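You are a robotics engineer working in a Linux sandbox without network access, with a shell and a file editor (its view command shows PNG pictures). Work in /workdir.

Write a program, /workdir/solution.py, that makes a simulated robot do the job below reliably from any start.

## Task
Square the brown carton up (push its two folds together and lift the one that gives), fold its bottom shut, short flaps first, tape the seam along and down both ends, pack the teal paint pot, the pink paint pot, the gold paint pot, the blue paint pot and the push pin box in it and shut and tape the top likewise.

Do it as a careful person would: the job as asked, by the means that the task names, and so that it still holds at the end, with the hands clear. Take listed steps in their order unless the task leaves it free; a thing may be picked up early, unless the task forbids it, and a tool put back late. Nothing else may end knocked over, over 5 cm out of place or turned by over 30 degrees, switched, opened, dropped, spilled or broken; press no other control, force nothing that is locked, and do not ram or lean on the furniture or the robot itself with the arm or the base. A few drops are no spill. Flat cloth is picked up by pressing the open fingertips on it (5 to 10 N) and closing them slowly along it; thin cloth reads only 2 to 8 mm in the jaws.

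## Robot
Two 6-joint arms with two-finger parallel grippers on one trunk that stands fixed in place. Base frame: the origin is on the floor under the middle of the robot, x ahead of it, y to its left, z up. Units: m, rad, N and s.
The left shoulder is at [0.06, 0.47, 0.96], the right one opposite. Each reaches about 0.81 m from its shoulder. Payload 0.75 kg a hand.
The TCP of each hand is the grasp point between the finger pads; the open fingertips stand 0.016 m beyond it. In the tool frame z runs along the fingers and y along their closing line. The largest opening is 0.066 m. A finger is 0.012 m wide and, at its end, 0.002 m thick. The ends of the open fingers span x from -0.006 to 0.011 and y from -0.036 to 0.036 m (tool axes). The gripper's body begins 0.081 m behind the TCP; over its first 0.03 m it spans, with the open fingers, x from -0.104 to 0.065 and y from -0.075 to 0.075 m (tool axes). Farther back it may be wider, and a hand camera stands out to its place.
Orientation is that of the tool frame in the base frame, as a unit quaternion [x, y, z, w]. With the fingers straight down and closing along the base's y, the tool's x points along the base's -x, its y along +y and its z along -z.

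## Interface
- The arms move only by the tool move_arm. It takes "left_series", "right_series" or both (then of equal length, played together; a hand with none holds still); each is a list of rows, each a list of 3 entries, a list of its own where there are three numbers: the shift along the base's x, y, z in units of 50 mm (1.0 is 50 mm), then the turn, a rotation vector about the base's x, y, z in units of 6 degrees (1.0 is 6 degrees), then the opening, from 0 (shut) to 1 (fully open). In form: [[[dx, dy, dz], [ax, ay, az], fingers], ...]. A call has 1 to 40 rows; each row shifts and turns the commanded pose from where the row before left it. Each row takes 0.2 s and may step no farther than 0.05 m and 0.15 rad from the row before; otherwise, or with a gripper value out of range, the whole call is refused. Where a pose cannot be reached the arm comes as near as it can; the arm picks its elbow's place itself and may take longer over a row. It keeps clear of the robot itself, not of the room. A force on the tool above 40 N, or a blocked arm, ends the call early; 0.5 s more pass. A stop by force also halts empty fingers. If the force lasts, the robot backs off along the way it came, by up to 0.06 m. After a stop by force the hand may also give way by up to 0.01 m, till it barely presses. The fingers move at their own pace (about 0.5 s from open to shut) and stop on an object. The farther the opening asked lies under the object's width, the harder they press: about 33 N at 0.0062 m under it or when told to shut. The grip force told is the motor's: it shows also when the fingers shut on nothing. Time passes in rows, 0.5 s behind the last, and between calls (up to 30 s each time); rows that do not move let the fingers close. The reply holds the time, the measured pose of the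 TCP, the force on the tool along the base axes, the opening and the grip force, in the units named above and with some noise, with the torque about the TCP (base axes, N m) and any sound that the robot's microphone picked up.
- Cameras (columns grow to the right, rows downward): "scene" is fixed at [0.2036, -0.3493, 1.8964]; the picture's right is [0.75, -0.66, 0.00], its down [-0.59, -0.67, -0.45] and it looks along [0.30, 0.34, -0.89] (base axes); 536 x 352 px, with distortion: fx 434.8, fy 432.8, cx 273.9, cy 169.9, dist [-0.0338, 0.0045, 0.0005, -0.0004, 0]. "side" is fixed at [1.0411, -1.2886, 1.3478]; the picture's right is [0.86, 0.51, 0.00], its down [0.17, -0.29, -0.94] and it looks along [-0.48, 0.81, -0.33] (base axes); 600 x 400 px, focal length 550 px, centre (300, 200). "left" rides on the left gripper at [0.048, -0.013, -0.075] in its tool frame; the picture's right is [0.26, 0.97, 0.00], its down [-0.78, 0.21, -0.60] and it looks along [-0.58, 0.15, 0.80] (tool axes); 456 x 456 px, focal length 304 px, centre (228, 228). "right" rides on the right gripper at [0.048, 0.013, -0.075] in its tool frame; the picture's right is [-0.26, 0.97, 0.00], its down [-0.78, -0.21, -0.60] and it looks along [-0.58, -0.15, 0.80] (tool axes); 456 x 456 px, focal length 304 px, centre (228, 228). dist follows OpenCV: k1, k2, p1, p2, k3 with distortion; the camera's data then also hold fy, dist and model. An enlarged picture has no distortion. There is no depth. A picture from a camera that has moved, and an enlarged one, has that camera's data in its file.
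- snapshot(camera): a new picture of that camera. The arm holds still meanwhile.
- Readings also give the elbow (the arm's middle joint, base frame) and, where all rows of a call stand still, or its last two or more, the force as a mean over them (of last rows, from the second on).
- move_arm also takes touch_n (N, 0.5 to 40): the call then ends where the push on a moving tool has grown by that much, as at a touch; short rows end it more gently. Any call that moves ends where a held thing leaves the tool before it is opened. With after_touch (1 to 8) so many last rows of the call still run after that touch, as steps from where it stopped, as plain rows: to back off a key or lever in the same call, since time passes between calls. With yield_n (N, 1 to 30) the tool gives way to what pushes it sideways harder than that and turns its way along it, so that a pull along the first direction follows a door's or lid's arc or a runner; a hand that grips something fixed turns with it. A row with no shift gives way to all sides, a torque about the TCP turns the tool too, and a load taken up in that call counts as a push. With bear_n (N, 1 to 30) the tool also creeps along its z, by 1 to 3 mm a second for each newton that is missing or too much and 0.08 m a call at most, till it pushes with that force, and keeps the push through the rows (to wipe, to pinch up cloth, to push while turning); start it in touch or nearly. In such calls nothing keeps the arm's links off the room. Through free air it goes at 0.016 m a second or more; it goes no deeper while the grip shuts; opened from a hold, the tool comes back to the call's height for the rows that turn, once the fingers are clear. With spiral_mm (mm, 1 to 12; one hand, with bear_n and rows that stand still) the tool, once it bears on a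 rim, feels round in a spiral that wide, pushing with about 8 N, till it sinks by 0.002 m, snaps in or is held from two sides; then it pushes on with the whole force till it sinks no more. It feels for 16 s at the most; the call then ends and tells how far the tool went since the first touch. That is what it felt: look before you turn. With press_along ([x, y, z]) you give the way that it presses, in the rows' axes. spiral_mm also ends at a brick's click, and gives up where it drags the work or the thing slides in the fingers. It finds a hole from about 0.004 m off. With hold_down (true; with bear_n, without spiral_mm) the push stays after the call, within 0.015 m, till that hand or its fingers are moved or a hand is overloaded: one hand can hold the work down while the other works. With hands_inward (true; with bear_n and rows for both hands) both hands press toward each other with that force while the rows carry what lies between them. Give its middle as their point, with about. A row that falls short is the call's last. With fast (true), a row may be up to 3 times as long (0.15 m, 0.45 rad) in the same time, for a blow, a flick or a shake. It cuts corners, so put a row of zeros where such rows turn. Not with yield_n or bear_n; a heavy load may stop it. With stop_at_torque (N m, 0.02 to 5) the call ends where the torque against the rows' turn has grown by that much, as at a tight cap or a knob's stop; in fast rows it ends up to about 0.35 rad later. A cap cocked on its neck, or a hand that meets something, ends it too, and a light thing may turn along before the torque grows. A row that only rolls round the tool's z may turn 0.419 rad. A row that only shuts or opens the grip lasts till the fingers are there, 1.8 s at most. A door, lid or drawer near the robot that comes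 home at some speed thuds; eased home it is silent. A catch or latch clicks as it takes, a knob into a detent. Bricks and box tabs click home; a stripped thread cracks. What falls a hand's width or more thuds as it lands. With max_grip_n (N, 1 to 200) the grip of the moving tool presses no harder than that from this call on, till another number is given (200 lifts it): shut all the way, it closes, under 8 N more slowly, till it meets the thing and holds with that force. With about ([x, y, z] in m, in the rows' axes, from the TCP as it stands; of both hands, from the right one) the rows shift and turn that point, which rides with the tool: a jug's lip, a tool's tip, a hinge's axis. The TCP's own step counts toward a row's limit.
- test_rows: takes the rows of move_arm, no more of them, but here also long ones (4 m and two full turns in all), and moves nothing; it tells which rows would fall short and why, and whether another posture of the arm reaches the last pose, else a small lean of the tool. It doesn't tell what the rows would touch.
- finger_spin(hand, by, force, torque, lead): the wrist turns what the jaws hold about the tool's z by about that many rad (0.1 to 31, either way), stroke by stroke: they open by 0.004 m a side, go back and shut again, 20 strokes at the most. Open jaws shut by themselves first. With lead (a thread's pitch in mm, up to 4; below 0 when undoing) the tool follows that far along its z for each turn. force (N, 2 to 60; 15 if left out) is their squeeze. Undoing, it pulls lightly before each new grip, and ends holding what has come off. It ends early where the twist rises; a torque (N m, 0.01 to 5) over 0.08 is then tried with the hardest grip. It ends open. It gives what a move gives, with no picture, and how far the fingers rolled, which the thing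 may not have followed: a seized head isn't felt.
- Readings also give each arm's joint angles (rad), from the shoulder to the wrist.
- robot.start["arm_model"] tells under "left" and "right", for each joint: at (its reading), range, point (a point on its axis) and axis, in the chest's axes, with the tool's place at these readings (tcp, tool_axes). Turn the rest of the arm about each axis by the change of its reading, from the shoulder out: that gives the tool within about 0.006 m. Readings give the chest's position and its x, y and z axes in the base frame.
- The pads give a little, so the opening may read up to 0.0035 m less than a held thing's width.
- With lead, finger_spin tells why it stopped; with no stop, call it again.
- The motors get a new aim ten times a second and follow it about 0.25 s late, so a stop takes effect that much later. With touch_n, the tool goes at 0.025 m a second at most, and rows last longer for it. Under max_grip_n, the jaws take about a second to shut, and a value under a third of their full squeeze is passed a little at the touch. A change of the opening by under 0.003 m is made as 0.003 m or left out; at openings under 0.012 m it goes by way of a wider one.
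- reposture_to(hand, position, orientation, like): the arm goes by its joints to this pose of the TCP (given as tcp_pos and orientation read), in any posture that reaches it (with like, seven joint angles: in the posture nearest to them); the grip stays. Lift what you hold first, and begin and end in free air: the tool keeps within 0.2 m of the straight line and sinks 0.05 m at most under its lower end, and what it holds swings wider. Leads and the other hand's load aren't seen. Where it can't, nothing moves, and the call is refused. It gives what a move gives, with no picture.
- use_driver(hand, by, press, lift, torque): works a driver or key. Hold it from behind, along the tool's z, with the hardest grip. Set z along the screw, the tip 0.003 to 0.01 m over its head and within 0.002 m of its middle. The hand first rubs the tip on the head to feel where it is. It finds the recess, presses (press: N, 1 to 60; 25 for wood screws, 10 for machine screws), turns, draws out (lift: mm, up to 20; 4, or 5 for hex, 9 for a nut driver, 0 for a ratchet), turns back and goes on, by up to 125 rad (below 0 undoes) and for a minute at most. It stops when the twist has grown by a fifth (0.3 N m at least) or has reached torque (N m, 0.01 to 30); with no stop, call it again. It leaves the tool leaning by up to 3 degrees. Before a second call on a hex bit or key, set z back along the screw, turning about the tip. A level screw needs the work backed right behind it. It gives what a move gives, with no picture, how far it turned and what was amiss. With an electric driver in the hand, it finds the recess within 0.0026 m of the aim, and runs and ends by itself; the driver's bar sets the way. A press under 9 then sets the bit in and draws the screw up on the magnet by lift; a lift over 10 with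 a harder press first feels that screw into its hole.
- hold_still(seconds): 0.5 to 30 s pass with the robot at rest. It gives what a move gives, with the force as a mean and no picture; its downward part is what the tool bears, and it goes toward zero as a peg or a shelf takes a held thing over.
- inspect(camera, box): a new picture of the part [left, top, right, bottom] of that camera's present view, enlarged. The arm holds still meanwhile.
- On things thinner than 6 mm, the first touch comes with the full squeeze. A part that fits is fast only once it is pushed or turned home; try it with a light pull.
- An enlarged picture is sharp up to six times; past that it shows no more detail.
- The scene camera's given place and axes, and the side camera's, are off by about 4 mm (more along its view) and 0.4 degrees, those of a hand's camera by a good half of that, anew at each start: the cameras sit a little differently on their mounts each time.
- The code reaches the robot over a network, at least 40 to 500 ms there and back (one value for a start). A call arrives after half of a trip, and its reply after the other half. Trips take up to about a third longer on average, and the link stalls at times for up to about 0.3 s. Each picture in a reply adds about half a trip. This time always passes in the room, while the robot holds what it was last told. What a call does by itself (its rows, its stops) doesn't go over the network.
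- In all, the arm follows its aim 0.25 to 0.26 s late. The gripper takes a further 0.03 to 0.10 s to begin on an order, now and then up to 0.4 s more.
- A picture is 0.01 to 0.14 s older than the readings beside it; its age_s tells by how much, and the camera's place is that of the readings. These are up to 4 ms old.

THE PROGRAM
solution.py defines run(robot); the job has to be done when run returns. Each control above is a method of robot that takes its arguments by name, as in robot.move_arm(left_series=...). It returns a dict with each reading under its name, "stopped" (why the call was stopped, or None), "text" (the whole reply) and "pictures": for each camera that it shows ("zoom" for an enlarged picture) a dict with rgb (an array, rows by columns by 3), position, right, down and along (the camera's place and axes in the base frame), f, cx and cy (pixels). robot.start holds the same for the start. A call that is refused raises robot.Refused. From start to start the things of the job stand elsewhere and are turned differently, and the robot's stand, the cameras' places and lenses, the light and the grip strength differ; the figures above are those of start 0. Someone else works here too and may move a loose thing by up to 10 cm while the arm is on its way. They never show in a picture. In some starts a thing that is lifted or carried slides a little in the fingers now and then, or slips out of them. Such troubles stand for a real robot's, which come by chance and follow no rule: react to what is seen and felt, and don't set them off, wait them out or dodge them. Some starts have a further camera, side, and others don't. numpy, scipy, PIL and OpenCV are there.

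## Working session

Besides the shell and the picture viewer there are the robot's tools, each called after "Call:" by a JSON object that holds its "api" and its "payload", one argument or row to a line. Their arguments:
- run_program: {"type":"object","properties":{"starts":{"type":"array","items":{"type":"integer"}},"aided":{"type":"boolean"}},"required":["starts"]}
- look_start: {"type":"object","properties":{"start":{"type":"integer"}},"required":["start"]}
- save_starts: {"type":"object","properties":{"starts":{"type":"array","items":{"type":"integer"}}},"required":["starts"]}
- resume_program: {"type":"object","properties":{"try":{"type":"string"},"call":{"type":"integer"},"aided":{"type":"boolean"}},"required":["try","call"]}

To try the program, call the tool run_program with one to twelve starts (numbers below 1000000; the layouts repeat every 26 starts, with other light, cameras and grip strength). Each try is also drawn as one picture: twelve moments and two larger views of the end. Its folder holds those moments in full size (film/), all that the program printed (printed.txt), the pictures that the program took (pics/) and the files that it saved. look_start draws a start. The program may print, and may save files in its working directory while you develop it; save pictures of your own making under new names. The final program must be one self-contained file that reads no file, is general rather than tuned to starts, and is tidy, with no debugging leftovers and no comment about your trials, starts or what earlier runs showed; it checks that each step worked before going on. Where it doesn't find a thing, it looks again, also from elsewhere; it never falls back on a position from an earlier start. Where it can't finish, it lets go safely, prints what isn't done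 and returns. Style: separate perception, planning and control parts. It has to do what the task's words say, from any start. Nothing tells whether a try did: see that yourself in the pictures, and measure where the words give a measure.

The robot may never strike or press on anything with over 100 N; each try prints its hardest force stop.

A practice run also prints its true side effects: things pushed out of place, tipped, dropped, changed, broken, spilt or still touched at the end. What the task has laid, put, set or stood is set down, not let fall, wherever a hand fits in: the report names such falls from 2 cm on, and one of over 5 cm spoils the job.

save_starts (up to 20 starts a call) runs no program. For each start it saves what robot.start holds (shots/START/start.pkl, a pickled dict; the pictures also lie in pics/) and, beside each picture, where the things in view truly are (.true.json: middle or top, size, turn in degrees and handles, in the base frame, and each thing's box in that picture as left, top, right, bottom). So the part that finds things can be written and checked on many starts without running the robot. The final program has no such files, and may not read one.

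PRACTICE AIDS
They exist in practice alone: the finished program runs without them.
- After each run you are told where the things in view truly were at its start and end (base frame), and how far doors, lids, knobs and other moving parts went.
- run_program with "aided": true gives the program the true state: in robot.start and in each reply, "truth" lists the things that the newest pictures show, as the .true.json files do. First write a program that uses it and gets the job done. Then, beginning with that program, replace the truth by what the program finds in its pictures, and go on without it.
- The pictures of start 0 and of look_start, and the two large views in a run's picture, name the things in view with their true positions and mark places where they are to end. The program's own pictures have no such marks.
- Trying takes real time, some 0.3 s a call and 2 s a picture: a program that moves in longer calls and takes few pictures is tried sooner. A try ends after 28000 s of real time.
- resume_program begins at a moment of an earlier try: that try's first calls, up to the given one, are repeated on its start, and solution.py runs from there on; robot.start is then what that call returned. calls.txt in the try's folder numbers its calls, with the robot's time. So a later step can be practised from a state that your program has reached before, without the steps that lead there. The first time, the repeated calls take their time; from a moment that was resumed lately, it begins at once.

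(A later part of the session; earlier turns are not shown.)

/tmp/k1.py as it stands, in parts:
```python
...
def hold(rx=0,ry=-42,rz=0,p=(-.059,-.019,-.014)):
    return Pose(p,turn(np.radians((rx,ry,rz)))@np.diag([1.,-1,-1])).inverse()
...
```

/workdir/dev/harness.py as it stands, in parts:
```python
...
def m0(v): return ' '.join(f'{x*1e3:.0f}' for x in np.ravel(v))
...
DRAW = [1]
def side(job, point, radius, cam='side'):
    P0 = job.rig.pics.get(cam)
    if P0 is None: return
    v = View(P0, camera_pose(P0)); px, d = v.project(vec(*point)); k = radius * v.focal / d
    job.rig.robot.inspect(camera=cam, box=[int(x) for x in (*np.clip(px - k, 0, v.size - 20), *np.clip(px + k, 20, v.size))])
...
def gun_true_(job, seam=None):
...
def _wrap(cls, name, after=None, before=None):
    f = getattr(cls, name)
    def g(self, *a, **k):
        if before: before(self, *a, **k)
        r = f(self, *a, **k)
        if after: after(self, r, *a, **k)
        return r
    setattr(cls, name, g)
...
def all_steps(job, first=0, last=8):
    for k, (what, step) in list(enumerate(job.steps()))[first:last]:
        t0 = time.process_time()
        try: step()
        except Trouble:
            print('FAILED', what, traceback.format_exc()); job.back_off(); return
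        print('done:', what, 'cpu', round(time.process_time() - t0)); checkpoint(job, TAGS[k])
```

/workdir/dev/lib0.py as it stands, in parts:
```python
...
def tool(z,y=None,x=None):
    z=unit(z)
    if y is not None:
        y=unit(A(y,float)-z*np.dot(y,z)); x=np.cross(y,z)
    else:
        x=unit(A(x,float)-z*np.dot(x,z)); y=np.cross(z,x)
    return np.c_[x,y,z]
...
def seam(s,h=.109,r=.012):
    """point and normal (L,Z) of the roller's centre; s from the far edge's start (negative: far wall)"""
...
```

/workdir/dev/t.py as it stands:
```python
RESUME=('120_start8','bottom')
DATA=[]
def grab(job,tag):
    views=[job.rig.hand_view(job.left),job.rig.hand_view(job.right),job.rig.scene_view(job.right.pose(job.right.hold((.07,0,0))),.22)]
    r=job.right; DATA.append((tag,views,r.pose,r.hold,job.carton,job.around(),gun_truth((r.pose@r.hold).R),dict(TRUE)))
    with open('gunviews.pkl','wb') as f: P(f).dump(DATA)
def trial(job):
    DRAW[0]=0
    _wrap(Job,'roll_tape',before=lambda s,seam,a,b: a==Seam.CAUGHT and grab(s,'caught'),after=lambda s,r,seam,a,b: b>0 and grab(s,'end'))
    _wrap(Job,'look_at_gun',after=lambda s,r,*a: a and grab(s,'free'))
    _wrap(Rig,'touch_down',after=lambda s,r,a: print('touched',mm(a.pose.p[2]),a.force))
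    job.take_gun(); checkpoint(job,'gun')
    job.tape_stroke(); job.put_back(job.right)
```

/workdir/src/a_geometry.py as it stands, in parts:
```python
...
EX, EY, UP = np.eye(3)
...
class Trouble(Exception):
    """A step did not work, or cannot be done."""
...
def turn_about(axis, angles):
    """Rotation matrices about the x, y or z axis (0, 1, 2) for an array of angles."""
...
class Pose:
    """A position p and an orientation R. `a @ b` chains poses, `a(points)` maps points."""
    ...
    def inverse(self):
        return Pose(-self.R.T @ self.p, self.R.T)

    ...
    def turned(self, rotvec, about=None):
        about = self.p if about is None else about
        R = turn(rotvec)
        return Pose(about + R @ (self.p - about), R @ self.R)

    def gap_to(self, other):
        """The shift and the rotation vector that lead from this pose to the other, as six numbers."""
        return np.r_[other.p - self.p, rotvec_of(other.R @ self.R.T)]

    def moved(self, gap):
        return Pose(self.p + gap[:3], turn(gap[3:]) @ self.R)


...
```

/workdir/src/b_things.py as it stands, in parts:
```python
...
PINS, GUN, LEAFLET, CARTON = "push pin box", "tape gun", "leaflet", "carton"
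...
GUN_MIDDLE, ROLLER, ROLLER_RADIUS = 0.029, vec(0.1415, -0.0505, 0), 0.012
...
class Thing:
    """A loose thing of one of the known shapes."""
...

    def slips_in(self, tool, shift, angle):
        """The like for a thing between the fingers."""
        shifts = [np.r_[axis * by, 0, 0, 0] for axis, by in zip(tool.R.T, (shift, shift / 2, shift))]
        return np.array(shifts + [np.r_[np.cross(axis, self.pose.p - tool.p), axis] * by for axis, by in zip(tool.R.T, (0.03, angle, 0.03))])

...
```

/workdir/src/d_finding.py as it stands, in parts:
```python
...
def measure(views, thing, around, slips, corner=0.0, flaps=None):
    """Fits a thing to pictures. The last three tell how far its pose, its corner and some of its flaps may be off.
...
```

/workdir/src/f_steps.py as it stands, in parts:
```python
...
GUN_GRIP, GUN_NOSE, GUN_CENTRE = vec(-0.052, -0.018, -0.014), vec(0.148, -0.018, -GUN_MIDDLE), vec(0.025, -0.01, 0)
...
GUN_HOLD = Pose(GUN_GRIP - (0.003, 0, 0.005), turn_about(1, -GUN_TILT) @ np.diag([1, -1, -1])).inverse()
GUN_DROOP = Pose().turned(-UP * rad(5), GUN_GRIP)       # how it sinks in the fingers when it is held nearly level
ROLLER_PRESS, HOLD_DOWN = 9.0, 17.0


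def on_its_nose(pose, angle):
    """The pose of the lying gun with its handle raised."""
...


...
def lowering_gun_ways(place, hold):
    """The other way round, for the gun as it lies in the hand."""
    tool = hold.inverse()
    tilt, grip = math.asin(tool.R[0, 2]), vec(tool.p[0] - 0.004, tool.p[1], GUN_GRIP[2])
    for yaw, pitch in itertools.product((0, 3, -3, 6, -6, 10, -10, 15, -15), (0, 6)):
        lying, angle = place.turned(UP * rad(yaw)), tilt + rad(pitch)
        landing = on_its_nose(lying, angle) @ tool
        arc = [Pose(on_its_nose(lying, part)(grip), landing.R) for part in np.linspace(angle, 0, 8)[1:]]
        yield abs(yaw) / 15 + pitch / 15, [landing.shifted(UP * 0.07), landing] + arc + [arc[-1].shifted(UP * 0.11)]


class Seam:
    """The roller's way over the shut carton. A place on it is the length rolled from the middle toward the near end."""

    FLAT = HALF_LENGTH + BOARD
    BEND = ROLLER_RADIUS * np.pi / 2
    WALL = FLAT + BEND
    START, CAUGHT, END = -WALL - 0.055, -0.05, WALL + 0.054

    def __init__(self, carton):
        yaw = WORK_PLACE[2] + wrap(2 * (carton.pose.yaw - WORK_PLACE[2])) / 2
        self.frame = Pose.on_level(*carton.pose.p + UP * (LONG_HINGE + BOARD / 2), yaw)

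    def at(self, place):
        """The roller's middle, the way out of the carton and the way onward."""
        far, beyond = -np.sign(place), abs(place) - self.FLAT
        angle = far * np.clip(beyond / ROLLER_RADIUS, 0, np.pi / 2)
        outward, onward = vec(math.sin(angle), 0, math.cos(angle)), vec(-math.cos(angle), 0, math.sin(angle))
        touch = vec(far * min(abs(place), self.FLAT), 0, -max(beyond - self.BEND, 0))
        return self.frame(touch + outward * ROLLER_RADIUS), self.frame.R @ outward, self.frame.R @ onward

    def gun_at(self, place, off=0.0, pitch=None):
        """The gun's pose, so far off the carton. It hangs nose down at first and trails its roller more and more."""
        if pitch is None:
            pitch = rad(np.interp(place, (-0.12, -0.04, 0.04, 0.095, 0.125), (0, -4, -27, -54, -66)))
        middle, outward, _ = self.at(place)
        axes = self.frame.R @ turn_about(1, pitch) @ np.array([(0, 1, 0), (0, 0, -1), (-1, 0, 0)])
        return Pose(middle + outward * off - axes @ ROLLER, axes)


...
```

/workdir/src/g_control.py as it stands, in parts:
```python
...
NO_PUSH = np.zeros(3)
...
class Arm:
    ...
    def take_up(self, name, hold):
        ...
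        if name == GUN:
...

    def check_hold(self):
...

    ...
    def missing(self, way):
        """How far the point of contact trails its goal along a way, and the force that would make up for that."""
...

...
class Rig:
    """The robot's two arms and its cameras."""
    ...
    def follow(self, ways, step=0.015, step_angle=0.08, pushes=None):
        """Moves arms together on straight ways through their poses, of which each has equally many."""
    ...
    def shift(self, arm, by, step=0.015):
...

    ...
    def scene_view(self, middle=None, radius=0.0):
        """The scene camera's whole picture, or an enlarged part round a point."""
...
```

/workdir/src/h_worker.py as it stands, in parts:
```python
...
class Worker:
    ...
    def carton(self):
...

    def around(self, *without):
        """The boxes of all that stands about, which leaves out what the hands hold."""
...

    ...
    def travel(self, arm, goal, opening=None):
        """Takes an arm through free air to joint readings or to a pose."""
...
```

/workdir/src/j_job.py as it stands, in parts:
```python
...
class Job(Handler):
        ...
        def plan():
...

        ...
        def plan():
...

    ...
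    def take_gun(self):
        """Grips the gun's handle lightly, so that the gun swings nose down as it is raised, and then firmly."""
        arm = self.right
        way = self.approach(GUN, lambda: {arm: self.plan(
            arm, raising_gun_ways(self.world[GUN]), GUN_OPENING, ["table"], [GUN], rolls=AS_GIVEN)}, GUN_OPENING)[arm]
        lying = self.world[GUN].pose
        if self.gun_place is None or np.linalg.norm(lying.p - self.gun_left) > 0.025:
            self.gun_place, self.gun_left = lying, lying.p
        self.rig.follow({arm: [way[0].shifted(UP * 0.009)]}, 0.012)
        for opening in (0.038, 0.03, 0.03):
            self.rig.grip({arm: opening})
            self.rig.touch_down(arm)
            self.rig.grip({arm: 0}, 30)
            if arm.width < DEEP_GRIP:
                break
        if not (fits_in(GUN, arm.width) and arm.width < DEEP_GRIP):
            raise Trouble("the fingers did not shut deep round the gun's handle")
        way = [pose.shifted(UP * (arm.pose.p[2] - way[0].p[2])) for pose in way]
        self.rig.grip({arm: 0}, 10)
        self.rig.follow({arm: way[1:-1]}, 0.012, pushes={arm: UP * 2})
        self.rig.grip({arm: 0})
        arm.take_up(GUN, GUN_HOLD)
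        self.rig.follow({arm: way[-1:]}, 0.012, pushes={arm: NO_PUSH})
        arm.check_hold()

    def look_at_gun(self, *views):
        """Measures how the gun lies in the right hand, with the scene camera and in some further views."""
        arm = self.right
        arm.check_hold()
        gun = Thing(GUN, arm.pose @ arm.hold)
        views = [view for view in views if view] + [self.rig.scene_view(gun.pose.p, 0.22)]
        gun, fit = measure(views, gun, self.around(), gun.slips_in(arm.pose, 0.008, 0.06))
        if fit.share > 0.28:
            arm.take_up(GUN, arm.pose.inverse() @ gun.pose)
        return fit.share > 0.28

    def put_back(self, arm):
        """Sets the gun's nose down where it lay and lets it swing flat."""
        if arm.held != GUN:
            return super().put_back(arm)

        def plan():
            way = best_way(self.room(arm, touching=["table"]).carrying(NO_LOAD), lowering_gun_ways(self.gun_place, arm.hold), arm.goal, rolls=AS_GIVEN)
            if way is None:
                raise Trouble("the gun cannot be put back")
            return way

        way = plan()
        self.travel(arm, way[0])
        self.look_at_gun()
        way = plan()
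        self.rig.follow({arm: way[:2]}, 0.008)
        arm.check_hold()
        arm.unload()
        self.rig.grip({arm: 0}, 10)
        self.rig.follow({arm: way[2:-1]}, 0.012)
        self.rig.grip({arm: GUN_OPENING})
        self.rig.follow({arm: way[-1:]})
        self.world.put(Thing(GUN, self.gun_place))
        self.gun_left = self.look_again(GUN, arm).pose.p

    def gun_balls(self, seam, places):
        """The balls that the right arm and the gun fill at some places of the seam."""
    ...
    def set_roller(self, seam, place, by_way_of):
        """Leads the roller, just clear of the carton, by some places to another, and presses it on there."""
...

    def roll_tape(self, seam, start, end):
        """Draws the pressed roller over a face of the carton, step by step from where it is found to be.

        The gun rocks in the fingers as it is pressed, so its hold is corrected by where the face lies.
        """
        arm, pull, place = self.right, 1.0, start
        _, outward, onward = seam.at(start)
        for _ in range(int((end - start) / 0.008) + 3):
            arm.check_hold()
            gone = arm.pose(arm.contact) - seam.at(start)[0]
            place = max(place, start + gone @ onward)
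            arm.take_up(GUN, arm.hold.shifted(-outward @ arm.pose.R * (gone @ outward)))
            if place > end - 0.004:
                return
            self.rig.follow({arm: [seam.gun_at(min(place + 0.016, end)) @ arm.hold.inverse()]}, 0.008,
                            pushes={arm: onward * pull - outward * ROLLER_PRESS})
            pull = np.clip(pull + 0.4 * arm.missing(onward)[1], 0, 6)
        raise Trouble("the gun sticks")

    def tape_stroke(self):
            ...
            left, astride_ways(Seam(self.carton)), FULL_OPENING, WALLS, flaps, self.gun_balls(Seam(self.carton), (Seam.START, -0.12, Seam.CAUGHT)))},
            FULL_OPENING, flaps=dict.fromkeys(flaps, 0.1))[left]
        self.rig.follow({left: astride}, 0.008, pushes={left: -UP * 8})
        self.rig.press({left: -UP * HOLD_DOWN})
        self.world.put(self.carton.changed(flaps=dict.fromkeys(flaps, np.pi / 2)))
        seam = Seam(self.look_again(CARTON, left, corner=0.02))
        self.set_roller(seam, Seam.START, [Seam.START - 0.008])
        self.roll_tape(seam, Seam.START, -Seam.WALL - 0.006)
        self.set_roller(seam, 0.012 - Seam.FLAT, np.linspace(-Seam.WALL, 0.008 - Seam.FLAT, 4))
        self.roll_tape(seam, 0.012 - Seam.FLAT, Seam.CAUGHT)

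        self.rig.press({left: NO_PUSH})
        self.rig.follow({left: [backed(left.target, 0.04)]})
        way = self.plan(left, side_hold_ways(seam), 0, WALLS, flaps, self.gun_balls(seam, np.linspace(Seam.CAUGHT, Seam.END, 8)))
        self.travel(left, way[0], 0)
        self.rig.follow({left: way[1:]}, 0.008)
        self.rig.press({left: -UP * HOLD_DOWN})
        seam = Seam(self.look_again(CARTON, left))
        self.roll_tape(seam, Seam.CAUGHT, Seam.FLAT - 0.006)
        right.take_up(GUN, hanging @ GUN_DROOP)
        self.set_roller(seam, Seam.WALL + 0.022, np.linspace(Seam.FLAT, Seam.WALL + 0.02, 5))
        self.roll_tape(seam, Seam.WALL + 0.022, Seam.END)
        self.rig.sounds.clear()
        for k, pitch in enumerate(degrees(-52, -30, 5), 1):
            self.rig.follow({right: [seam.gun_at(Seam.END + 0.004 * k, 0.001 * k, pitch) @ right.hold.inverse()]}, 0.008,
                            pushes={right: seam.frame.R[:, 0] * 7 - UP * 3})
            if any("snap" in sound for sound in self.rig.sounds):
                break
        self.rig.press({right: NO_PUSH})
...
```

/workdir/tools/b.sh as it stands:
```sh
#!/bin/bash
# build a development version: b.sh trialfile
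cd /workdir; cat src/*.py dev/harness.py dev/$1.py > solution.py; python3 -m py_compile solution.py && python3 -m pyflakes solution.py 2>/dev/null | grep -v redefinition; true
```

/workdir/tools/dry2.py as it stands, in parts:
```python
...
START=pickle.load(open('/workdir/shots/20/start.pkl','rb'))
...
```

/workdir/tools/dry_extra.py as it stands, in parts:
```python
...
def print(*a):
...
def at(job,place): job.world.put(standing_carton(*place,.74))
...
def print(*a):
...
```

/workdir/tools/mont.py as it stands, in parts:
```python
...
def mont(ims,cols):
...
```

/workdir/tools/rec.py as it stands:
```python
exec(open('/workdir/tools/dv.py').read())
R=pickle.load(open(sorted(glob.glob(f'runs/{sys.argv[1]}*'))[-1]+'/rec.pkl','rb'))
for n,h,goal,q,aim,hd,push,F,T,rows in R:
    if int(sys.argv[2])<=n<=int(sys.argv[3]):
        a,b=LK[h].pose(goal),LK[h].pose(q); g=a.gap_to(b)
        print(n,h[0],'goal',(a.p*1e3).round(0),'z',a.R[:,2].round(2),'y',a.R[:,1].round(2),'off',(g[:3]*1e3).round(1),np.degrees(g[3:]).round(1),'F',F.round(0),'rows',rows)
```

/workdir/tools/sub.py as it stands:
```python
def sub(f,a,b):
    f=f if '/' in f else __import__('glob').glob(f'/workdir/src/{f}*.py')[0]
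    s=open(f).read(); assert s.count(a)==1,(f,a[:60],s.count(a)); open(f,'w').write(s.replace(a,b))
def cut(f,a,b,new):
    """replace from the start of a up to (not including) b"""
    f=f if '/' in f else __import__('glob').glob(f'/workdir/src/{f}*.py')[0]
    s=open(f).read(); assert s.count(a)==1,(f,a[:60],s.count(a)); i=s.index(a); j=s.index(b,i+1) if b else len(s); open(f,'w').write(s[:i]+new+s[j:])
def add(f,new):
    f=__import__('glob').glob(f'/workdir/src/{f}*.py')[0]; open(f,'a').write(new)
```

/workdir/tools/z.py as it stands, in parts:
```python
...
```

```bash
cd /workdir && cp -r src old/src_121 && PYTHONPATH=tools python3 - <<'E'
from sub import *
sub('b','''    def slips_in(self, tool, shift, angle):
        """The like for a thing between the fingers."""''','''    def slips_in(self, tool, shift, swivel, rock=0.03):
        """The like for a thing between the fingers, which swivels about their closing line and rocks across it."""''')
sub('b','zip(tool.R.T, (0.03, angle, 0.03))','zip(tool.R.T, (rock, swivel, rock))')
sub('f','''GUN_DROOP = Pose().turned(-UP * rad(5), GUN_GRIP)       # how it sinks in the fingers when it is held nearly level
ROLLER_PRESS, HOLD_DOWN = 9.0, 17.0
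''','''GUN_PUSHED = Pose().turned(UP * rad(3), GUN_GRIP)       # how it stays rocked in the fingers after it has pressed on a wall
GUN_DROOP = Pose().turned(-UP * rad(5), GUN_GRIP)       # how it sinks in the fingers when it is held nearly level
ROLLER_PRESS, HOLD_DOWN = 7.5, 17.0
''')
sub('f','''    START, CAUGHT, END = -WALL - 0.055, -0.05, WALL + 0.054
''','''    START, CAUGHT, TIP, END = -WALL - 0.055, -0.05, FLAT - 0.012, WALL + 0.054
''')
sub('f','''        """The gun's pose, so far off the carton. It hangs nose down at first and trails its roller more and more."""
        if pitch is None:
            pitch = rad(np.interp(place, (-0.12, -0.04, 0.04, 0.095, 0.125), (0, -4, -27, -54, -66)))
        middle, outward, _ = self.at(place)
        axes = self.frame.R @ turn_about(1, pitch) @ np.array([(0, 1, 0), (0, 0, -1), (-1, 0, 0)])
        return Pose(middle + outward * off - axes @ ROLLER, axes)
''','''        """The gun's pose, so far off the carton. It hangs nose down as far as the near edge, where it is tipped back.

        While it hangs, it yields toward the hand's side, so it is led a little to the other side.
        """
        if pitch is None:
            pitch = rad(np.interp(place, (-0.12, self.TIP, self.FLAT), (0, -8, -66)))
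        middle, outward, _ = self.at(place)
        aside = self.frame.R[:, 1] * np.interp(place, (self.START, -self.WALL, self.TIP, self.FLAT), (0.002, 0.005, 0.005, 0.001))
        axes = self.frame.R @ turn_about(1, pitch) @ np.array([(0, 1, 0), (0, 0, -1), (-1, 0, 0)])
        return Pose(middle + aside + outward * off - axes @ ROLLER, axes)
''')
sub('f','''        arc = [Pose(on_its_nose(lying, part)(grip), landing.R) for part in np.linspace(angle, 0, 8)[1:]]''',
'''        arc = [Pose(on_its_nose(lying, part)(grip), landing.R) for part in np.linspace(angle, rad(2), 8)[1:]]''')
cut('j','    def look_at_gun','    def put_back','''    def look_at_gun(self, *views):
        """Measures how the gun lies in the right hand, with the scene camera and in some further views."""
        arm, best = self.right, 0.28
        arm.check_hold()
        pose = arm.pose @ arm.hold
        views = [view for view in views if view] + [self.rig.scene_view(pose((0.03, 0, 0)), 0.22)]
        for swivel in (0, 0.12, -0.12, 0.27, -0.27):
            guess = Thing(GUN, pose.turned(arm.pose.R[:, 1] * swivel, arm.pose.p))
            gun, fit = measure(views, guess, self.around(), guess.slips_in(arm.pose, 0.007, 0.08, 0.06))
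            if fit.share > best:
                arm.take_up(GUN, arm.pose.inverse() @ gun.pose)
                best = fit.share + 0.05
            if best > 0.6:
                break

''')
sub('j','''        way = plan()
        self.travel(arm, way[0])
        self.look_at_gun()
''','''        arm.take_up(GUN, GUN_HOLD)
        self.travel(arm, plan()[0])
        self.look_at_gun()
''')
sub('j','''        arm, pull, place = self.right, 1.0, start
        _, outward, onward = seam.at(start)
''','''        arm, pull, aside, place = self.right, 1.0, 0.0, start
        (_, outward, onward), across = seam.at(start), seam.frame.R[:, 1]
''')
sub('j','''                            pushes={arm: onward * pull - outward * ROLLER_PRESS})
            pull = np.clip(pull + 0.4 * arm.missing(onward)[1], 0, 6)
        raise Trouble("the gun sticks")
''','''                            pushes={arm: onward * pull + across * aside - outward * ROLLER_PRESS})
            pull = np.clip(pull + 0.4 * arm.missing(onward)[1], 0, 6)
            aside = np.clip(aside + 0.4 * arm.missing(across)[1], -2.5, 2.5)
        raise Trouble("the gun sticks")

    def tip_gun(self, seam, drooping):
        """Lifts the roller off at the near edge and tips the gun back about it, which makes it sink into another hold."""
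        arm = self.right
        sinking = arm.hold.gap_to(drooping)
        first, *rest = (seam.gun_at(place, 0.008) @ arm.hold.moved(sinking * share).inverse()
                        for place, share in zip(np.linspace(Seam.TIP, Seam.FLAT, 8), np.linspace(0, 1, 8)))
        self.rig.follow({arm: [first]}, 0.004, pushes={arm: NO_PUSH})
        arm.take_up(GUN, drooping)
        self.rig.follow({arm: rest}, 0.012)
        self.look_at_gun()
''')
sub('j','''        self.set_roller(seam, 0.012 - Seam.FLAT, np.linspace(-Seam.WALL, 0.008 - Seam.FLAT, 4))
''','''        right.take_up(GUN, hanging @ GUN_PUSHED)
        self.set_roller(seam, 0.012 - Seam.FLAT, np.linspace(-Seam.WALL, 0.008 - Seam.FLAT, 4))
''')
sub('j','''        self.roll_tape(seam, Seam.CAUGHT, Seam.FLAT - 0.006)
        right.take_up(GUN, hanging @ GUN_DROOP)
''','''        self.roll_tape(seam, Seam.CAUGHT, Seam.TIP)
        self.tip_gun(seam, hanging @ GUN_DROOP)
''')
sub('j','self.gun_balls(seam, np.linspace(Seam.CAUGHT, Seam.END, 8)))','self.gun_balls(seam, (*np.linspace(Seam.CAUGHT, Seam.TIP, 5), Seam.FLAT, Seam.END)))')
E
cat >> tools/dry_extra.py <<'E'
def _td(s,arm): s.shift(arm,-UP*.009)
Rig.touch_down=_td
E
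OMP_NUM_THREADS=1 python3 tools/dry2.py 0,1,8,10 _square_up _fold_shut tape _turn_over _pack _fold_shut tape
```

```text
 0 | tape 2s calls 70 mr 0.04 ml 0.23 arms 19 | tape 2s calls 70 mr 0.04 ml 0.14 arms 19 r:deck 4 r:teal 10 r:blue -3
 1 | tape 1s calls 70 mr 0.01 ml 0.23 arms 19 | tape 1s calls 70 mr 0.01 ml 0.14 arms 19 r:deck 4 r:teal 10 r:blue -3
 8 | tape 1s calls 70 mr 0.01 ml 0.23 arms 19 | tape 1s calls 70 mr 0.01 ml 0.14 arms 19 r:deck 4 r:teal 10 r:blue -3
10 | tape 1s calls 70 mr 0.03 ml 0.23 arms 19 | tape 1s calls 70 mr 0.03 ml 0.14 arms 19 r:deck 4 r:teal 10 r:blue -3
```

```bash
cd /workdir && cat > dev/t9.py <<'E'
RESUME=('120_startXX','bottom')
def trial(job):
    DRAW[0]=0
    _wrap(Job,'tip_gun',after=lambda s,r,seam,h: print('     tape',m0(seam.frame.inverse()(s.right.pose(s.right.contact))),m0(s.right.width),gun_true_(s,seam)))
    all_steps(job,3,4)
E
sed 's/XX/8/' dev/t9.py > dev/t.py; tools/b.sh t; ls runs/120_start8/cp*
```

```text
runs/120_start8/cp_bottom_268.pkl
runs/120_start8/cp_square_136.pkl
runs/120_start8/cp_surveyed_33.pkl
```

Call:
{"api": "resume_program", "payload": {
  "try": "120_start8",
  "call": 268,
  "aided": true
}}

```text
start 8: the program ran to its end; ended at 894 s after 186 calls; force stops 0; side effects: none; picture: runs/122_start8/film.png
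truly, at the start (base frame, m): brown carton middle [0.332, 0.063, 0.742], turned -77.0 degrees; teal paint pot middle [0.48, 0.229, 0.76], turned -52.0 degrees; brown carton inside top [0.291, 0.054, 0.818], turned -77.0 degrees; pink paint pot middle [0.498, 0.382, 0.76], turned -85.0 degrees; gold paint pot middle [0.692, -0.212, 0.76], turned -76.0 degrees; blue paint pot middle [0.683, -0.313, 0.76], turned -72.0 degrees; push pin box middle [0.267, 0.233, 0.757], turned -80.0 degrees; brown carton left top flap middle [0.405, 0.111, 0.748], turned to 0.0 degrees (shut 90.0, open 0.0); brown carton left wall middle [0.325, 0.093, 0.748], turned to 2.0 degrees (shut 90.0, open 0.0); brown carton front top flap middle [0.416, 0.083, 0.742], turned to 0.0 degrees (shut 90.0, open 0.0); brown carton left bottom flap middle [0.245, 0.074, 0.748], turned to 0.0 degrees (shut 90.0, open 0.0); brown carton front bottom flap middle [0.248, 0.044, 0.742], turned to 0.0 degrees (shut 90.0, open 0.0); red tape gun middle [0.381, -0.377, 0.769], turned 8.0 degrees; brown carton back top flap middle [0.45, -0.063, 0.751], turned to 0.0 degrees (shut 90.0, open 0.0); brown carton back wall middle [0.365, -0.083, 0.751], turned to 178.0 degrees (shut 90.0, open 0.0); carton leaflet middle [0.724, 0.112, 0.873], turned -93.0 degrees
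truly, at the end (base frame, m): brown carton middle [0.326, -0.089, 0.864], turned -31.0 degrees; teal paint pot middle [0.603, 0.401, 0.76], turned -17.0 degrees; brown carton inside top [0.366, -0.024, 0.906], turned -31.0 degrees; pink paint pot middle [0.498, 0.382, 0.76], turned -85.0 degrees; gold paint pot middle [0.692, -0.212, 0.76], turned -76.0 degrees; blue paint pot middle [0.683, -0.313, 0.76], turned -72.0 degrees; push pin box middle [0.328, 0.353, 0.757], turned -81.0 degrees; red tape gun middle [0.35, -0.419, 0.769], turned 30.0 degrees
truly, parts that move: brown carton left top flap turns from 90 (shut) to 0 (open) degrees: 0 at the start, -1.1 to 0 on the way, -1 at the end; brown carton left wall turns from 90 (shut) to 0 (open) degrees: 2 at the start, 2 to 89.2 on the way, 88.4 at the end; brown carton front top flap turns from 90 (shut) to 0 (open) degrees: 0 at the start, 0 to 4.1 on the way, 1.7 at the end; brown carton left bottom flap turns from 90 (shut) to 0 (open) degrees: 0 at the start, 0 to 90 on the way, 90 at the end; brown carton front bottom flap turns from 90 (shut) to 0 (open) degrees: 0 at the start, 0 to 90.3 on the way, 90.1 at the end; brown carton back top flap turns from 90 (shut) to 0 (open) degrees: 0 at the start, -1.1 to 1.1 on the way, 0 at the end; brown carton back wall turns from 90 (shut) to 0 (open) degrees: 178 at the start, 90.8 to 178 on the way, 91.6 at the end; brown carton back bottom flap turns from 90 (shut) to 0 (open) degrees: 49.6 at the start, 49.6 to 90.3 on the way, 90.3 at the end
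```

```bash
cd /workdir && grep -v "heard: rip" runs/122_start8/log.txt | cut -c1-165 | head -130
```

```text
#268 > take_gun  | TRUE bB=50 bT=1 fB=53 fT=2 lB=88 lT=-1 lW=89 rB=88
#270    measure share 0.76 of 106 EST tape gun 382.3 -372.1 767.7 yaw 7.5 TRUE ([0.381, -0.377, 0.769], 8.0, 0, True)
#283 gun taken 19.2 | hold -54.3 -11.5 -17.0 rot 7.2 -41.3 -2.5 EST -55.0 -18.0 -19.0 rot 0.0 -42.0 0.0
#283 > tape_stroke  | TRUE bB=50 bT=1 fB=53 fT=2 lB=88 lT=-1 lW=89 rB=88
#287    measure share 0.57 of 176 EST tape gun 621.5 -142.8 1021.0 yaw -111.6 TRUE ([0.625, -0.148, 1.021], -140.0, 90, True)
#287 gun seen None | hold -55.8 -20.3 -30.3 rot 5.5 -41.5 -1.5 EST -57.0 -16.9 -22.9 rot 1.1 -39.0 -0.2
#291    measure share 0.91 of 267 EST corner 88.2 bB=48 fB=54 lB=85 rB=87 front 397.0 -115.6 862.7 yaw -25.1 | TRUE bB=50 bT=1 fB=53 lB=88 lT=-1 lW=89 rB=88 front ([
#297    measure share 0.89 of 188 EST corner 88.5 bB=90 fB=90 lB=90 rB=90 front 397.6 -116.5 862.7 yaw -24.6 | TRUE bB=90 fB=90 fT=2 lB=90 lT=-1 lW=89 rB=90 front ([
#297 > set_roller    | TRUE bB=90 fB=90 fT=2 lB=90 lT=-1 lW=89 rB=90
#298      tape 129 1 -68 19 | T 134 2 -69 psi 1 C 428 -51 -25
#300      tape 103 3 -63 20 | T 123 2 -67 psi -2 C 428 -51 -25
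#301      tape 118 2 -43 20 | T 123 1 -47 psi -4 C 428 -51 -25
#302      tape 116 3 -30 20 | T 124 1 -34 psi -5 C 428 -51 -25
#303      tape 121 4 -15 20 | T 123 1 -20 psi -5 C 428 -51 -25
#304      tape 119 5 -4 20 | T 123 2 -9 psi -6 C 428 -51 -25
#304 > set_roller    | TRUE bB=90 fB=90 fT=2 lB=90 lT=-1 lW=89 rB=90
#305      tape 129 3 2 19 | T 138 2 -1 psi -1 C 428 -51 -25
#307      tape 102 4 13 19 | T 111 4 10 psi -2 C 428 -51 -25
#308      tape 105 -4 8 19 | T 116 -7 5 psi -4 C 428 -51 -25
#309      tape 103 -2 12 20 | T 116 -5 5 psi -4 C 428 -51 -25
#310      tape 98 1 12 20 | T 116 -2 6 psi -5 C 428 -51 -25
#311      tape 91 4 13 22 | T 116 -4 6 psi -7 C 428 -51 -25
#312      tape 81 5 12 24 | T 115 -4 6 psi -9 C 428 -51 -25
#313      tape 73 6 12 25 | T 117 -4 5 psi -12 C 428 -51 -25
#314      tape 65 6 11 26 | T 117 -10 6 psi -14 C 428 -51 -25
#315      tape 63 5 11 27 | T 115 -10 6 psi -15 C 428 -52 -25
#315 trouble with taping the seam: the gun sticks
#315 > back_off  | TRUE bB=90 fB=90 fT=2 lB=90 lT=-1 lW=89 rB=90
#319 > put_back right | TRUE bB=90 fB=90 fT=1 lB=90 lW=88 rB=90 rW=88
#320     heard: snap 
#321    measure share 0.55 of 51 EST tape gun 441.9 -381.1 932.0 yaw -7.1 TRUE ([0.446, -0.39, 0.929], -11.0, 40, True)
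#321 gun seen None | hold -61.7 -13.3 -21.6 rot -0.1 -40.1 2.8 EST -56.2 -18.2 -21.1 rot -0.3 -40.5 -0.3
#327    measure share 0.14 of 92 EST tape gun 382.3 -367.7 767.7 yaw 6.8 TRUE ([0.386, -0.381, 0.769], -11.0, 0, True)
#327    measure share 0.92 of 84 EST tape gun 387.1 -376.7 767.7 yaw -10.6 TRUE ([0.386, -0.381, 0.769], -11.0, 0, True)
#330 > take_gun  | TRUE 
#332    measure share 0.89 of 103 EST tape gun 387.0 -376.8 767.7 yaw -11.2 TRUE ([0.386, -0.381, 0.769], -11.0, 0, True)
#348 trouble with taking the gun: the tape gun is not in the right hand
#348 > back_off  | TRUE bB=90 fB=90 fT=1 lB=90 rB=90 rW=88
#356    measure share 0.01 of 122 EST tape gun 386.7 -377.0 767.7 yaw -11.3 TRUE ([0.351, -0.42, 0.769], 28.0, 0, True)
#356    measure share 0.68 of 126 EST tape gun 351.3 -416.4 767.7 yaw 26.4 TRUE ([0.351, -0.42, 0.769], 28.0, 0, True)
#356 > take_gun  | TRUE 
#358    measure share 0.87 of 98 EST tape gun 353.1 -418.2 767.7 yaw 27.3 TRUE ([0.351, -0.42, 0.769], 28.0, 0, True)
#373 gun taken 19.2 | hold -52.6 -13.6 -16.1 rot 8.7 -40.6 -3.0 EST -55.0 -18.0 -19.0 rot 0.0 -42.0 0.0
#373 > tape_stroke  | TRUE bB=90 fB=90 fT=1 rB=90 rW=88
#378    measure share 0.50 of 158 EST tape gun 625.0 -141.8 1019.6 yaw -94.1 TRUE ([0.628, -0.147, 1.022], -71.0, 90, True)
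#378    measure share 0.41 of 161 EST tape gun 625.4 -140.4 1019.9 yaw -105.7 TRUE ([0.628, -0.147, 1.022], -71.0, 90, True)
#378    measure share 0.19 of 165 EST tape gun 628.7 -134.3 1021.2 yaw 64.6 TRUE ([0.628, -0.147, 1.022], -71.0, 90, True)
#378    measure share 0.06 of 177 EST tape gun 623.0 -147.0 1029.5 yaw -112.9 TRUE ([0.628, -0.147, 1.022], -71.0, 90, True)
#378    measure share 0.12 of 154 EST tape gun 633.1 -123.7 1020.4 yaw 65.1 TRUE ([0.628, -0.147, 1.022], -71.0, 90, True)
#378 gun seen None | hold -56.3 -19.9 -29.9 rot 5.5 -41.8 -1.9 EST -59.5 -17.2 -22.7 rot 0.3 -40.0 -0.5
#381    measure share 0.35 of 231 EST corner 88.5 bB=90 fB=89 lB=90 rB=90 front 388.1 -117.3 862.7 yaw -30.8 | TRUE bB=90 fB=90 lB=90 lW=88 rB=90 rW=88 front ([0.325
#381    measure share 0.91 of 258 EST corner 88.5 bB=90 fB=89 lB=90 rB=90 front 326.8 -80.8 862.7 yaw -31.1 | TRUE bB=90 fB=90 lB=90 lW=88 rB=90 rW=88 front ([0.325,
#384    measure share 0.95 of 212 EST corner 88.5 bB=89 fB=88 lB=89 rB=90 front 326.6 -80.9 862.7 yaw -31.1 | TRUE bB=90 fB=90 lB=90 lT=-1 lW=88 rB=90 rW=88 front ([
#390    measure share 0.78 of 155 EST corner 88.3 bB=90 fB=90 lB=90 rB=90 front 325.6 -85.6 862.7 yaw -31.5 | TRUE bB=90 fB=90 fT=4 lB=90 lT=-1 lW=88 rB=90 front ([0
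#390 > set_roller    | TRUE bB=90 fB=90 fT=4 lB=90 lT=-1 lW=88 rB=90
#391      tape 127 1 -64 19 | T 132 1 -62 psi 1 C 364 -25 -31
#393      tape 104 2 -60 20 | T 125 -3 -61 psi -2 C 364 -25 -31
#394      tape 117 1 -42 20 | T 125 -3 -42 psi -4 C 364 -25 -31
#395      tape 118 5 -26 20 | T 126 -1 -29 psi -5 C 364 -25 -31
#396      tape 120 4 -11 21 | T 123 -1 -13 psi -5 C 364 -25 -31
#397      tape 120 4 -7 21 | T 124 -2 -8 psi -5 C 364 -25 -31
#397 > set_roller    | TRUE bB=90 fB=90 fT=4 lB=90 lW=88 rB=90
#398      tape 129 4 2 19 | T 136 -0 2 psi 0 C 364 -25 -31
#400      tape 99 7 10 19 | T 97 -4 12 psi 2 C 364 -25 -31
#401      tape 76 4 11 19 | T 74 -5 12 psi 2 C 364 -25 -31
#402      tape 58 4 12 19 | T 55 -6 12 psi 1 C 364 -25 -31
#403      tape 48 5 12 19 | T 47 -6 12 psi 1 C 364 -25 -31
#411    measure share 0.76 of 143 EST corner 88.3 bB=90 fB=90 lB=90 rB=90 front 327.6 -82.3 862.7 yaw -31.0 | TRUE bB=90 fB=90 lB=90 lW=88 rB=90 rW=88 front ([0.325,
#412      tape 26 4 11 19 | T 22 -2 11 psi 1 C 365 -24 -31
#413      tape 7 5 12 19 | T 3 -0 12 psi -0 C 365 -24 -31
#414      tape -12 5 12 19 | T -15 1 12 psi -1 C 365 -24 -31
#415      tape -29 4 12 19 | T -30 -5 12 psi -2 C 365 -24 -31
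#416      tape -43 4 12 19 | T -48 -4 12 psi -2 C 365 -24 -31
#417      tape -61 3 13 19 | T -66 -2 12 psi -3 C 365 -24 -31
#418      tape -77 6 12 19 | T -78 -1 12 psi -4 C 365 -24 -31
#419      tape -92 5 12 19 | T -95 -2 12 psi -4 C 365 -24 -31
#420      tape -98 5 12 19 | T -100 -2 12 psi -4 C 365 -24 -31
#421      tape -96 3 18 19 | T -100 -2 18 psi -5 C 365 -24 -31
#423    measure share 0.74 of 136 EST tape gun 182.7 92.4 1044.7 yaw -32.1 TRUE ([0.184, 0.089, 1.047], -31.0, 87, True)
#423 gun seen None | hold -62.4 -23.6 -25.2 rot 4.9 -40.1 1.6 EST -61.4 -19.2 -22.0 rot 5.6 -39.1 0.3
#423      tape -104 -6 33 19 | T -102 1 32 psi -67 C 365 -24 -31
#423 > set_roller    | TRUE bB=90 fB=90 lB=90 lW=88 rB=90 rW=88
#424      tape -110 -1 21 19 | T -108 6 20 psi -65 C 365 -24 -31
#426      tape -115 0 -24 19 | T -122 -16 -31 psi -63 C 365 -24 -31
#427      tape -120 -1 -41 19 | T -123 -16 -50 psi -62 C 365 -24 -31
#428      tape -121 0 -52 19 | T -122 -15 -62 psi -62 C 365 -24 -31
#429      tape -118 -3 -67 19 | T -121 -19 -73 psi -49 C 365 -24 -31
#430     heard: snap 
#430      tape -117 -4 -69 19 | T -123 -18 -74 psi -44 C 365 -24 -31
#434 > put_back right | TRUE bB=90 fB=90 lB=90 lW=88 rB=90 rW=88
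#437    measure share 0.78 of 88 EST tape gun 409.6 -394.6 936.5 yaw 23.7 TRUE ([0.411, -0.399, 0.933], 23.0, 39, True)
#437 gun seen None | hold -56.2 -14.5 -20.7 rot -2.5 -39.1 4.7 EST -55.6 -17.8 -21.8 rot -1.7 -36.7 3.4
#443    measure share 0.88 of 89 EST tape gun 352.2 -417.6 767.7 yaw 29.7 TRUE ([0.35, -0.419, 0.769], 30.0, 0, True)
#446    measure share 0.95 of 143 EST corner 88.3 bB=90 fB=90 lB=90 rB=90 front 327.5 -84.1 862.7 yaw -31.1 | TRUE  front ([0.326, -0.089, 0.864], -31.0, 90)
#449 tape_holds left True
#453 tape_holds right True
#454 done: taping the bottom cpu 7
#454 == checkpoint btaped | TRUE 
#454 end, cpu 7.5 TRUE 
```

```bash
cd /workdir && python3 tools/rec.py 122 330 352 | cut -c1-170; ls runs/122_start8; sed -n 60,90p runs/122_start8/calls.txt | cut -c1-200; cat runs/122_start8/printed.txt | head
```

```text
330 r goal [ 289. -629. 1049.] z [-0.07 -0.09 -0.99] y [-0.11  0.99 -0.08] off [-1.   0.5  0.2] [-0.  -0.   0.2] F [ 2.  0. -3.] rows 36
331 r goal [ 332. -392.  863.] z [ 0.02 -0.08 -1.  ] y [-0.02 -1.    0.08] off [-0.9  0.8 -2. ] [ 0.1  0.1 -0.3] F [ 1. -1.  3.] rows 34
333 r goal [ 331. -391.  863.] z [ 0.02 -0.08 -1.  ] y [-0.03 -1.    0.08] off [-1.   0.3 -2.6] [ 0.1  0.  -0. ] F [2. 0. 2.] rows 1
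334 r goal [ 331. -391.  863.] z [ 0.02 -0.08 -1.  ] y [-0.03 -1.    0.08] off [-1.6 -0.3 -0.6] [-0. -0.  0.] F [-0. -1. -4.] rows 1
335 r goal [ 331. -391.  863.] z [ 0.02 -0.08 -1.  ] y [-0.03 -1.    0.08] off [ 0.6  0.8 -0.2] [ 0.1 -0.1 -0.1] F [-5. -3.  0.] rows 1
336 r goal [ 329. -386.  762.] z [ 0.01 -0.05 -1.  ] y [-0.   -1.    0.05] off [0.1 1.9 0.5] [ 0.2 -0.2 -0.6] F [ 1. -1.  2.] rows 9
337 r goal [ 329. -386.  762.] z [ 0.01 -0.05 -1.  ] y [-0.   -1.    0.05] off [-1.   1.4 -0.6] [ 0.   0.2 -0.6] F [-1. -1.  3.] rows 2
338 r goal [ 329. -385.  760.] z [ 0.01 -0.05 -1.  ] y [-0.   -1.    0.05] off [-1.2  1.4 -0.9] [ 0.1  0.1 -0.6] F [ 1. -0.  3.] rows 1
339 r goal [ 328. -385.  758.] z [ 0.01 -0.05 -1.  ] y [-0.   -1.    0.05] off [-1.4  1.4 -1.1] [ 0.1  0.1 -0.6] F [0. 1. 2.] rows 1
340 r goal [ 328. -385.  756.] z [ 0.01 -0.05 -1.  ] y [ 0.   -1.    0.05] off [-1.2  1.4 -0.3] [ 0.1  0.1 -0.6] F [ 2. -1.  2.] rows 1
341 r goal [ 328. -385.  754.] z [ 0.01 -0.05 -1.  ] y [ 0.   -1.    0.05] off [-0.7  1.3  1.7] [ 0.  -0.1 -0.5] F [-3. -1. 11.] rows 1
342 r goal [ 328. -385.  752.] z [ 0.01 -0.05 -1.  ] y [ 0.   -1.    0.05] off [-0.6  1.2  3.7] [-0.  -0.1 -0.6] F [-4. -1. 21.] rows 1
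343 r goal [ 328. -385.  756.] z [ 0.01 -0.05 -1.  ] y [ 0.   -1.    0.05] off [-1.3  1.7 -0. ] [ 0.1  0.1 -0.3] F [ 4.  0. -4.] rows 1
344 r goal [ 328. -385.  756.] z [ 0.01 -0.05 -1.  ] y [ 0.   -1.    0.05] off [-2.   1.8 -0. ] [ 0.1  0.3 -0.4] F [ 2.  0. -1.] rows 2
345 r goal [ 328. -385.  756.] z [ 0.01 -0.05 -1.  ] y [ 0.   -1.    0.05] off [-1.9  1.7  0.2] [-0.  -0.  -0.1] F [6. 1. 1.] rows 2
346 r goal [ 391. -404.  886.] z [ 0.01 -0.09 -1.  ] y [-0.04 -1.    0.09] off [-1.6 -0.4 -0.6] [ 0.1  0.  -0. ] F [-6. -2. -4.] rows 14
347 r goal [ 391. -404.  886.] z [ 0.01 -0.09 -1.  ] y [-0.04 -1.    0.09] off [-1.8 -0.6 -0.6] [-0.1  0.5 -0.1] F [-7. -0. -4.] rows 2
348 r goal [ 392. -406.  946.] z [ 0.01 -0.1  -0.99] y [-0.06 -0.99  0.1 ] off [-0.3 -0.4  0.4] [ 0.1 -0.4  0.1] F [-0.  1. -9.] rows 5
349 l goal [ 301.  615. 1052.] z [-0.   -0.01 -1.  ] y [-0.02  1.   -0.01] off [-2.9  2.8  0.1] [-0.1 -0.3 -0. ] F [2. 1. 0.] rows 4
349 r goal [ 392. -406.  946.] z [ 0.01 -0.1  -0.99] y [-0.06 -0.99  0.1 ] off [-0.7 -1.   1.7] [-0.  -0.3  0.1] F [ 0.  0. -8.] rows 4
350 l goal [ 301.  615. 1052.] z [-0.   -0.01 -1.  ] y [-0.02  1.   -0.01] off [-2.9  2.8  0.1] [-0.1 -0.3 -0. ] F [2. 0. 1.] rows 2
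351 l goal [ 301.  615. 1102.] z [-0.   -0.01 -1.  ] y [-0.02  1.   -0.01] off [ 0.1  4.7 -2.6] [-0.2 -0.2  0. ] F [-5. -2. -5.] rows 4
352 r goal [ 392. -406.  946.] z [ 0.01 -0.1  -0.99] y [-0.06 -0.99  0.1 ] off [ 0.3 -0.3 -0.4] [0.1 0.1 0.2] F [0. 0. 3.] rows 2
calls.txt
cp_btaped_454.pkl
film
film.png
log.txt
pics
printed.txt
rec.pkl
solution.py
60 166.1 s move_arm
61 166.3 s snapshot
62 166.5 s snapshot
63 166.7 s inspect
64 168.4 s move_arm
65 169.2 s move_arm
66 170.1 s move_arm
67 172.1 s move_arm
68 173.6 s move_arm
69 178.2 s move_arm
70 179.7 s move_arm
71 181.1 s move_arm
72 181.3 s snapshot
73 181.5 s snapshot
74 181.7 s inspect
75 184.1 s move_arm
76 192.8 s move_arm
77 194.2 s move_arm
78 194.3 s snapshot
79 194.6 s snapshot
80 194.8 s inspect
81 195.9 s move_arm
82 196.7 s move_arm
83 197.6 s move_arm
84 198.4 s move_arm
85 200.7 s move_arm
86 201.7 s move_arm
87 203.2 s move_arm
88 204.6 s move_arm
89 205.6 s move_arm
90 206.4 s move_arm
```

View /workdir/runs/122_start8/film.png

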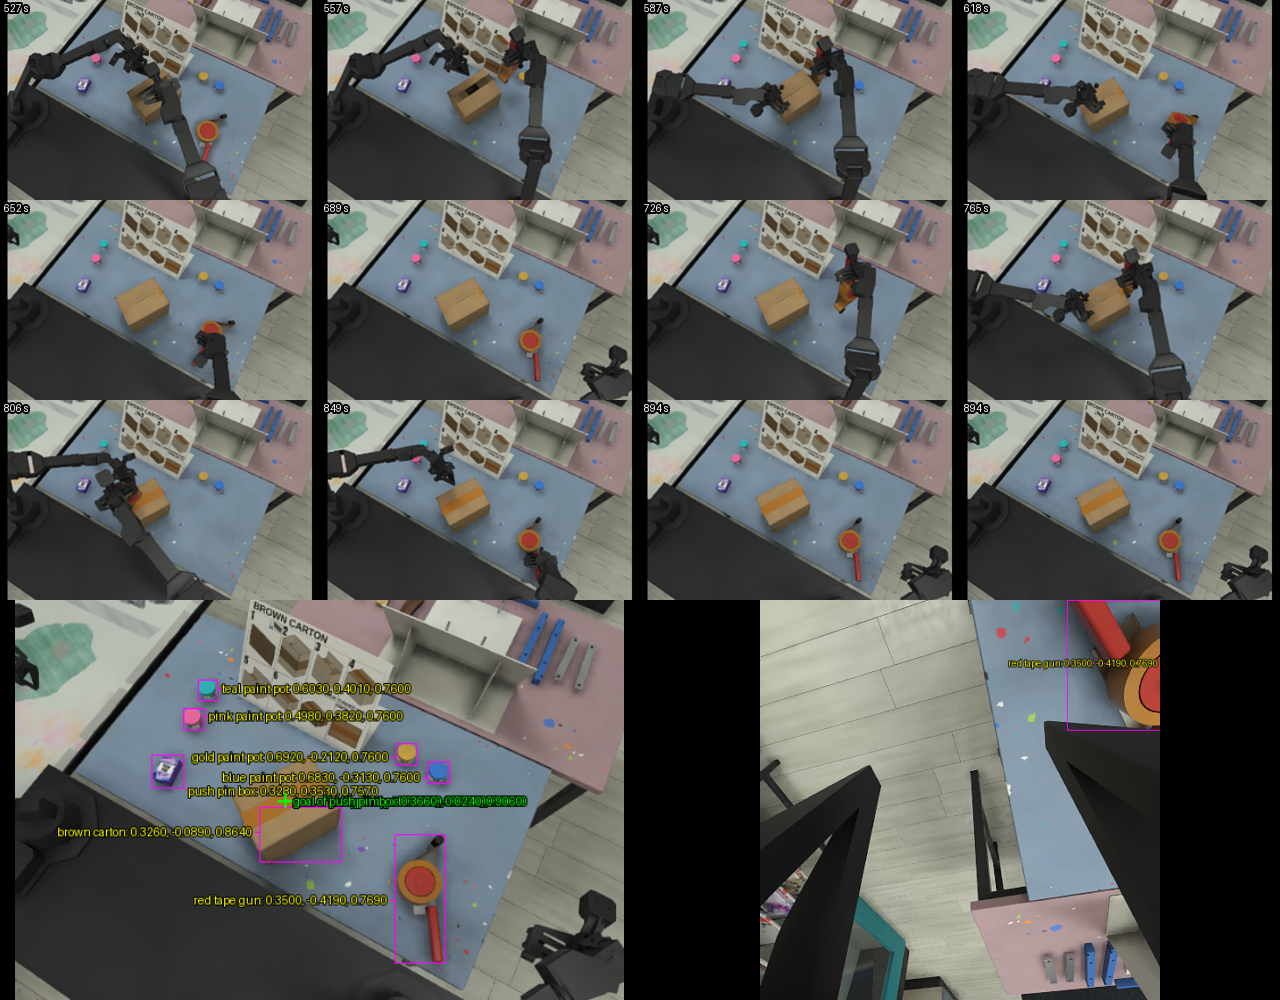

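```bash
cd /workdir && ls runs/122_start8/pics | grep png | tail -8; python3 tools/z.py 122 'pics/*.png' 4 0.8 -4
```

```text
469_zoom.png
483_zoom.png
490_right.png
493_zoom.png
494_zoom.png
496_left.png
498_zoom.png
500_right.png
['494_zoom.png', '496_left.png', '498_zoom.png', '500_right.png']
```

View /workdir/view/m.png

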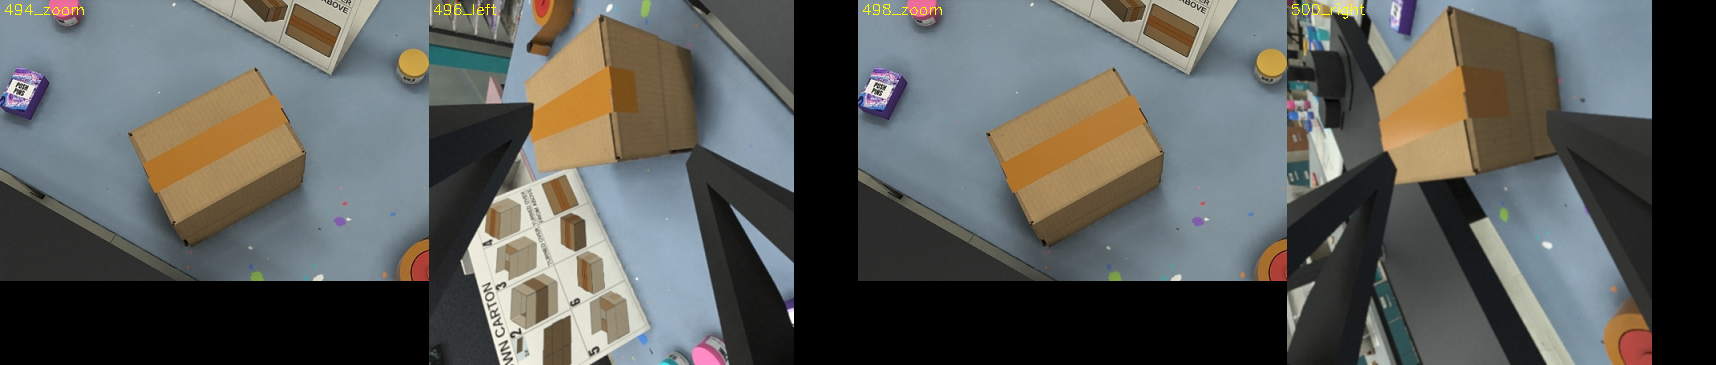

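```bash
cd /workdir && cat > /tmp/g3.py <<'E'
import re,glob,cv2,numpy as np,sys
ims=[]
for d in sum((sorted(glob.glob(f'/workdir/runs/{r}*')) for r in sys.argv[1:]),[]):
    L=sorted(glob.glob(d+'/pics/*.png'))
    # the look at the near end is a left picture between two zooms, followed by a zoom and a right one
    names=[f.split('_')[-1][:-4] for f in L]
    for i in range(2,len(L)-2):
        if names[i-2:i+3]==['zoom','zoom','left','zoom','right']:
            im=cv2.imread(L[i]); cv2.putText(im,d[-11:]+' '+L[i].split('/')[-1][:4],(5,20),0,.7,(0,255,255),2); ims.append(cv2.resize(im,(330,330)))
while len(ims)%5: ims.append(ims[0]*0)
cv2.imwrite('/workdir/view/m.png',np.vstack([np.hstack(ims[i:i+5]) for i in range(0,len(ims),5)]))
E
cp /tmp/g3.py tools/ends.py; python3 tools/ends.py 120 122
```

```text
(no output)
```

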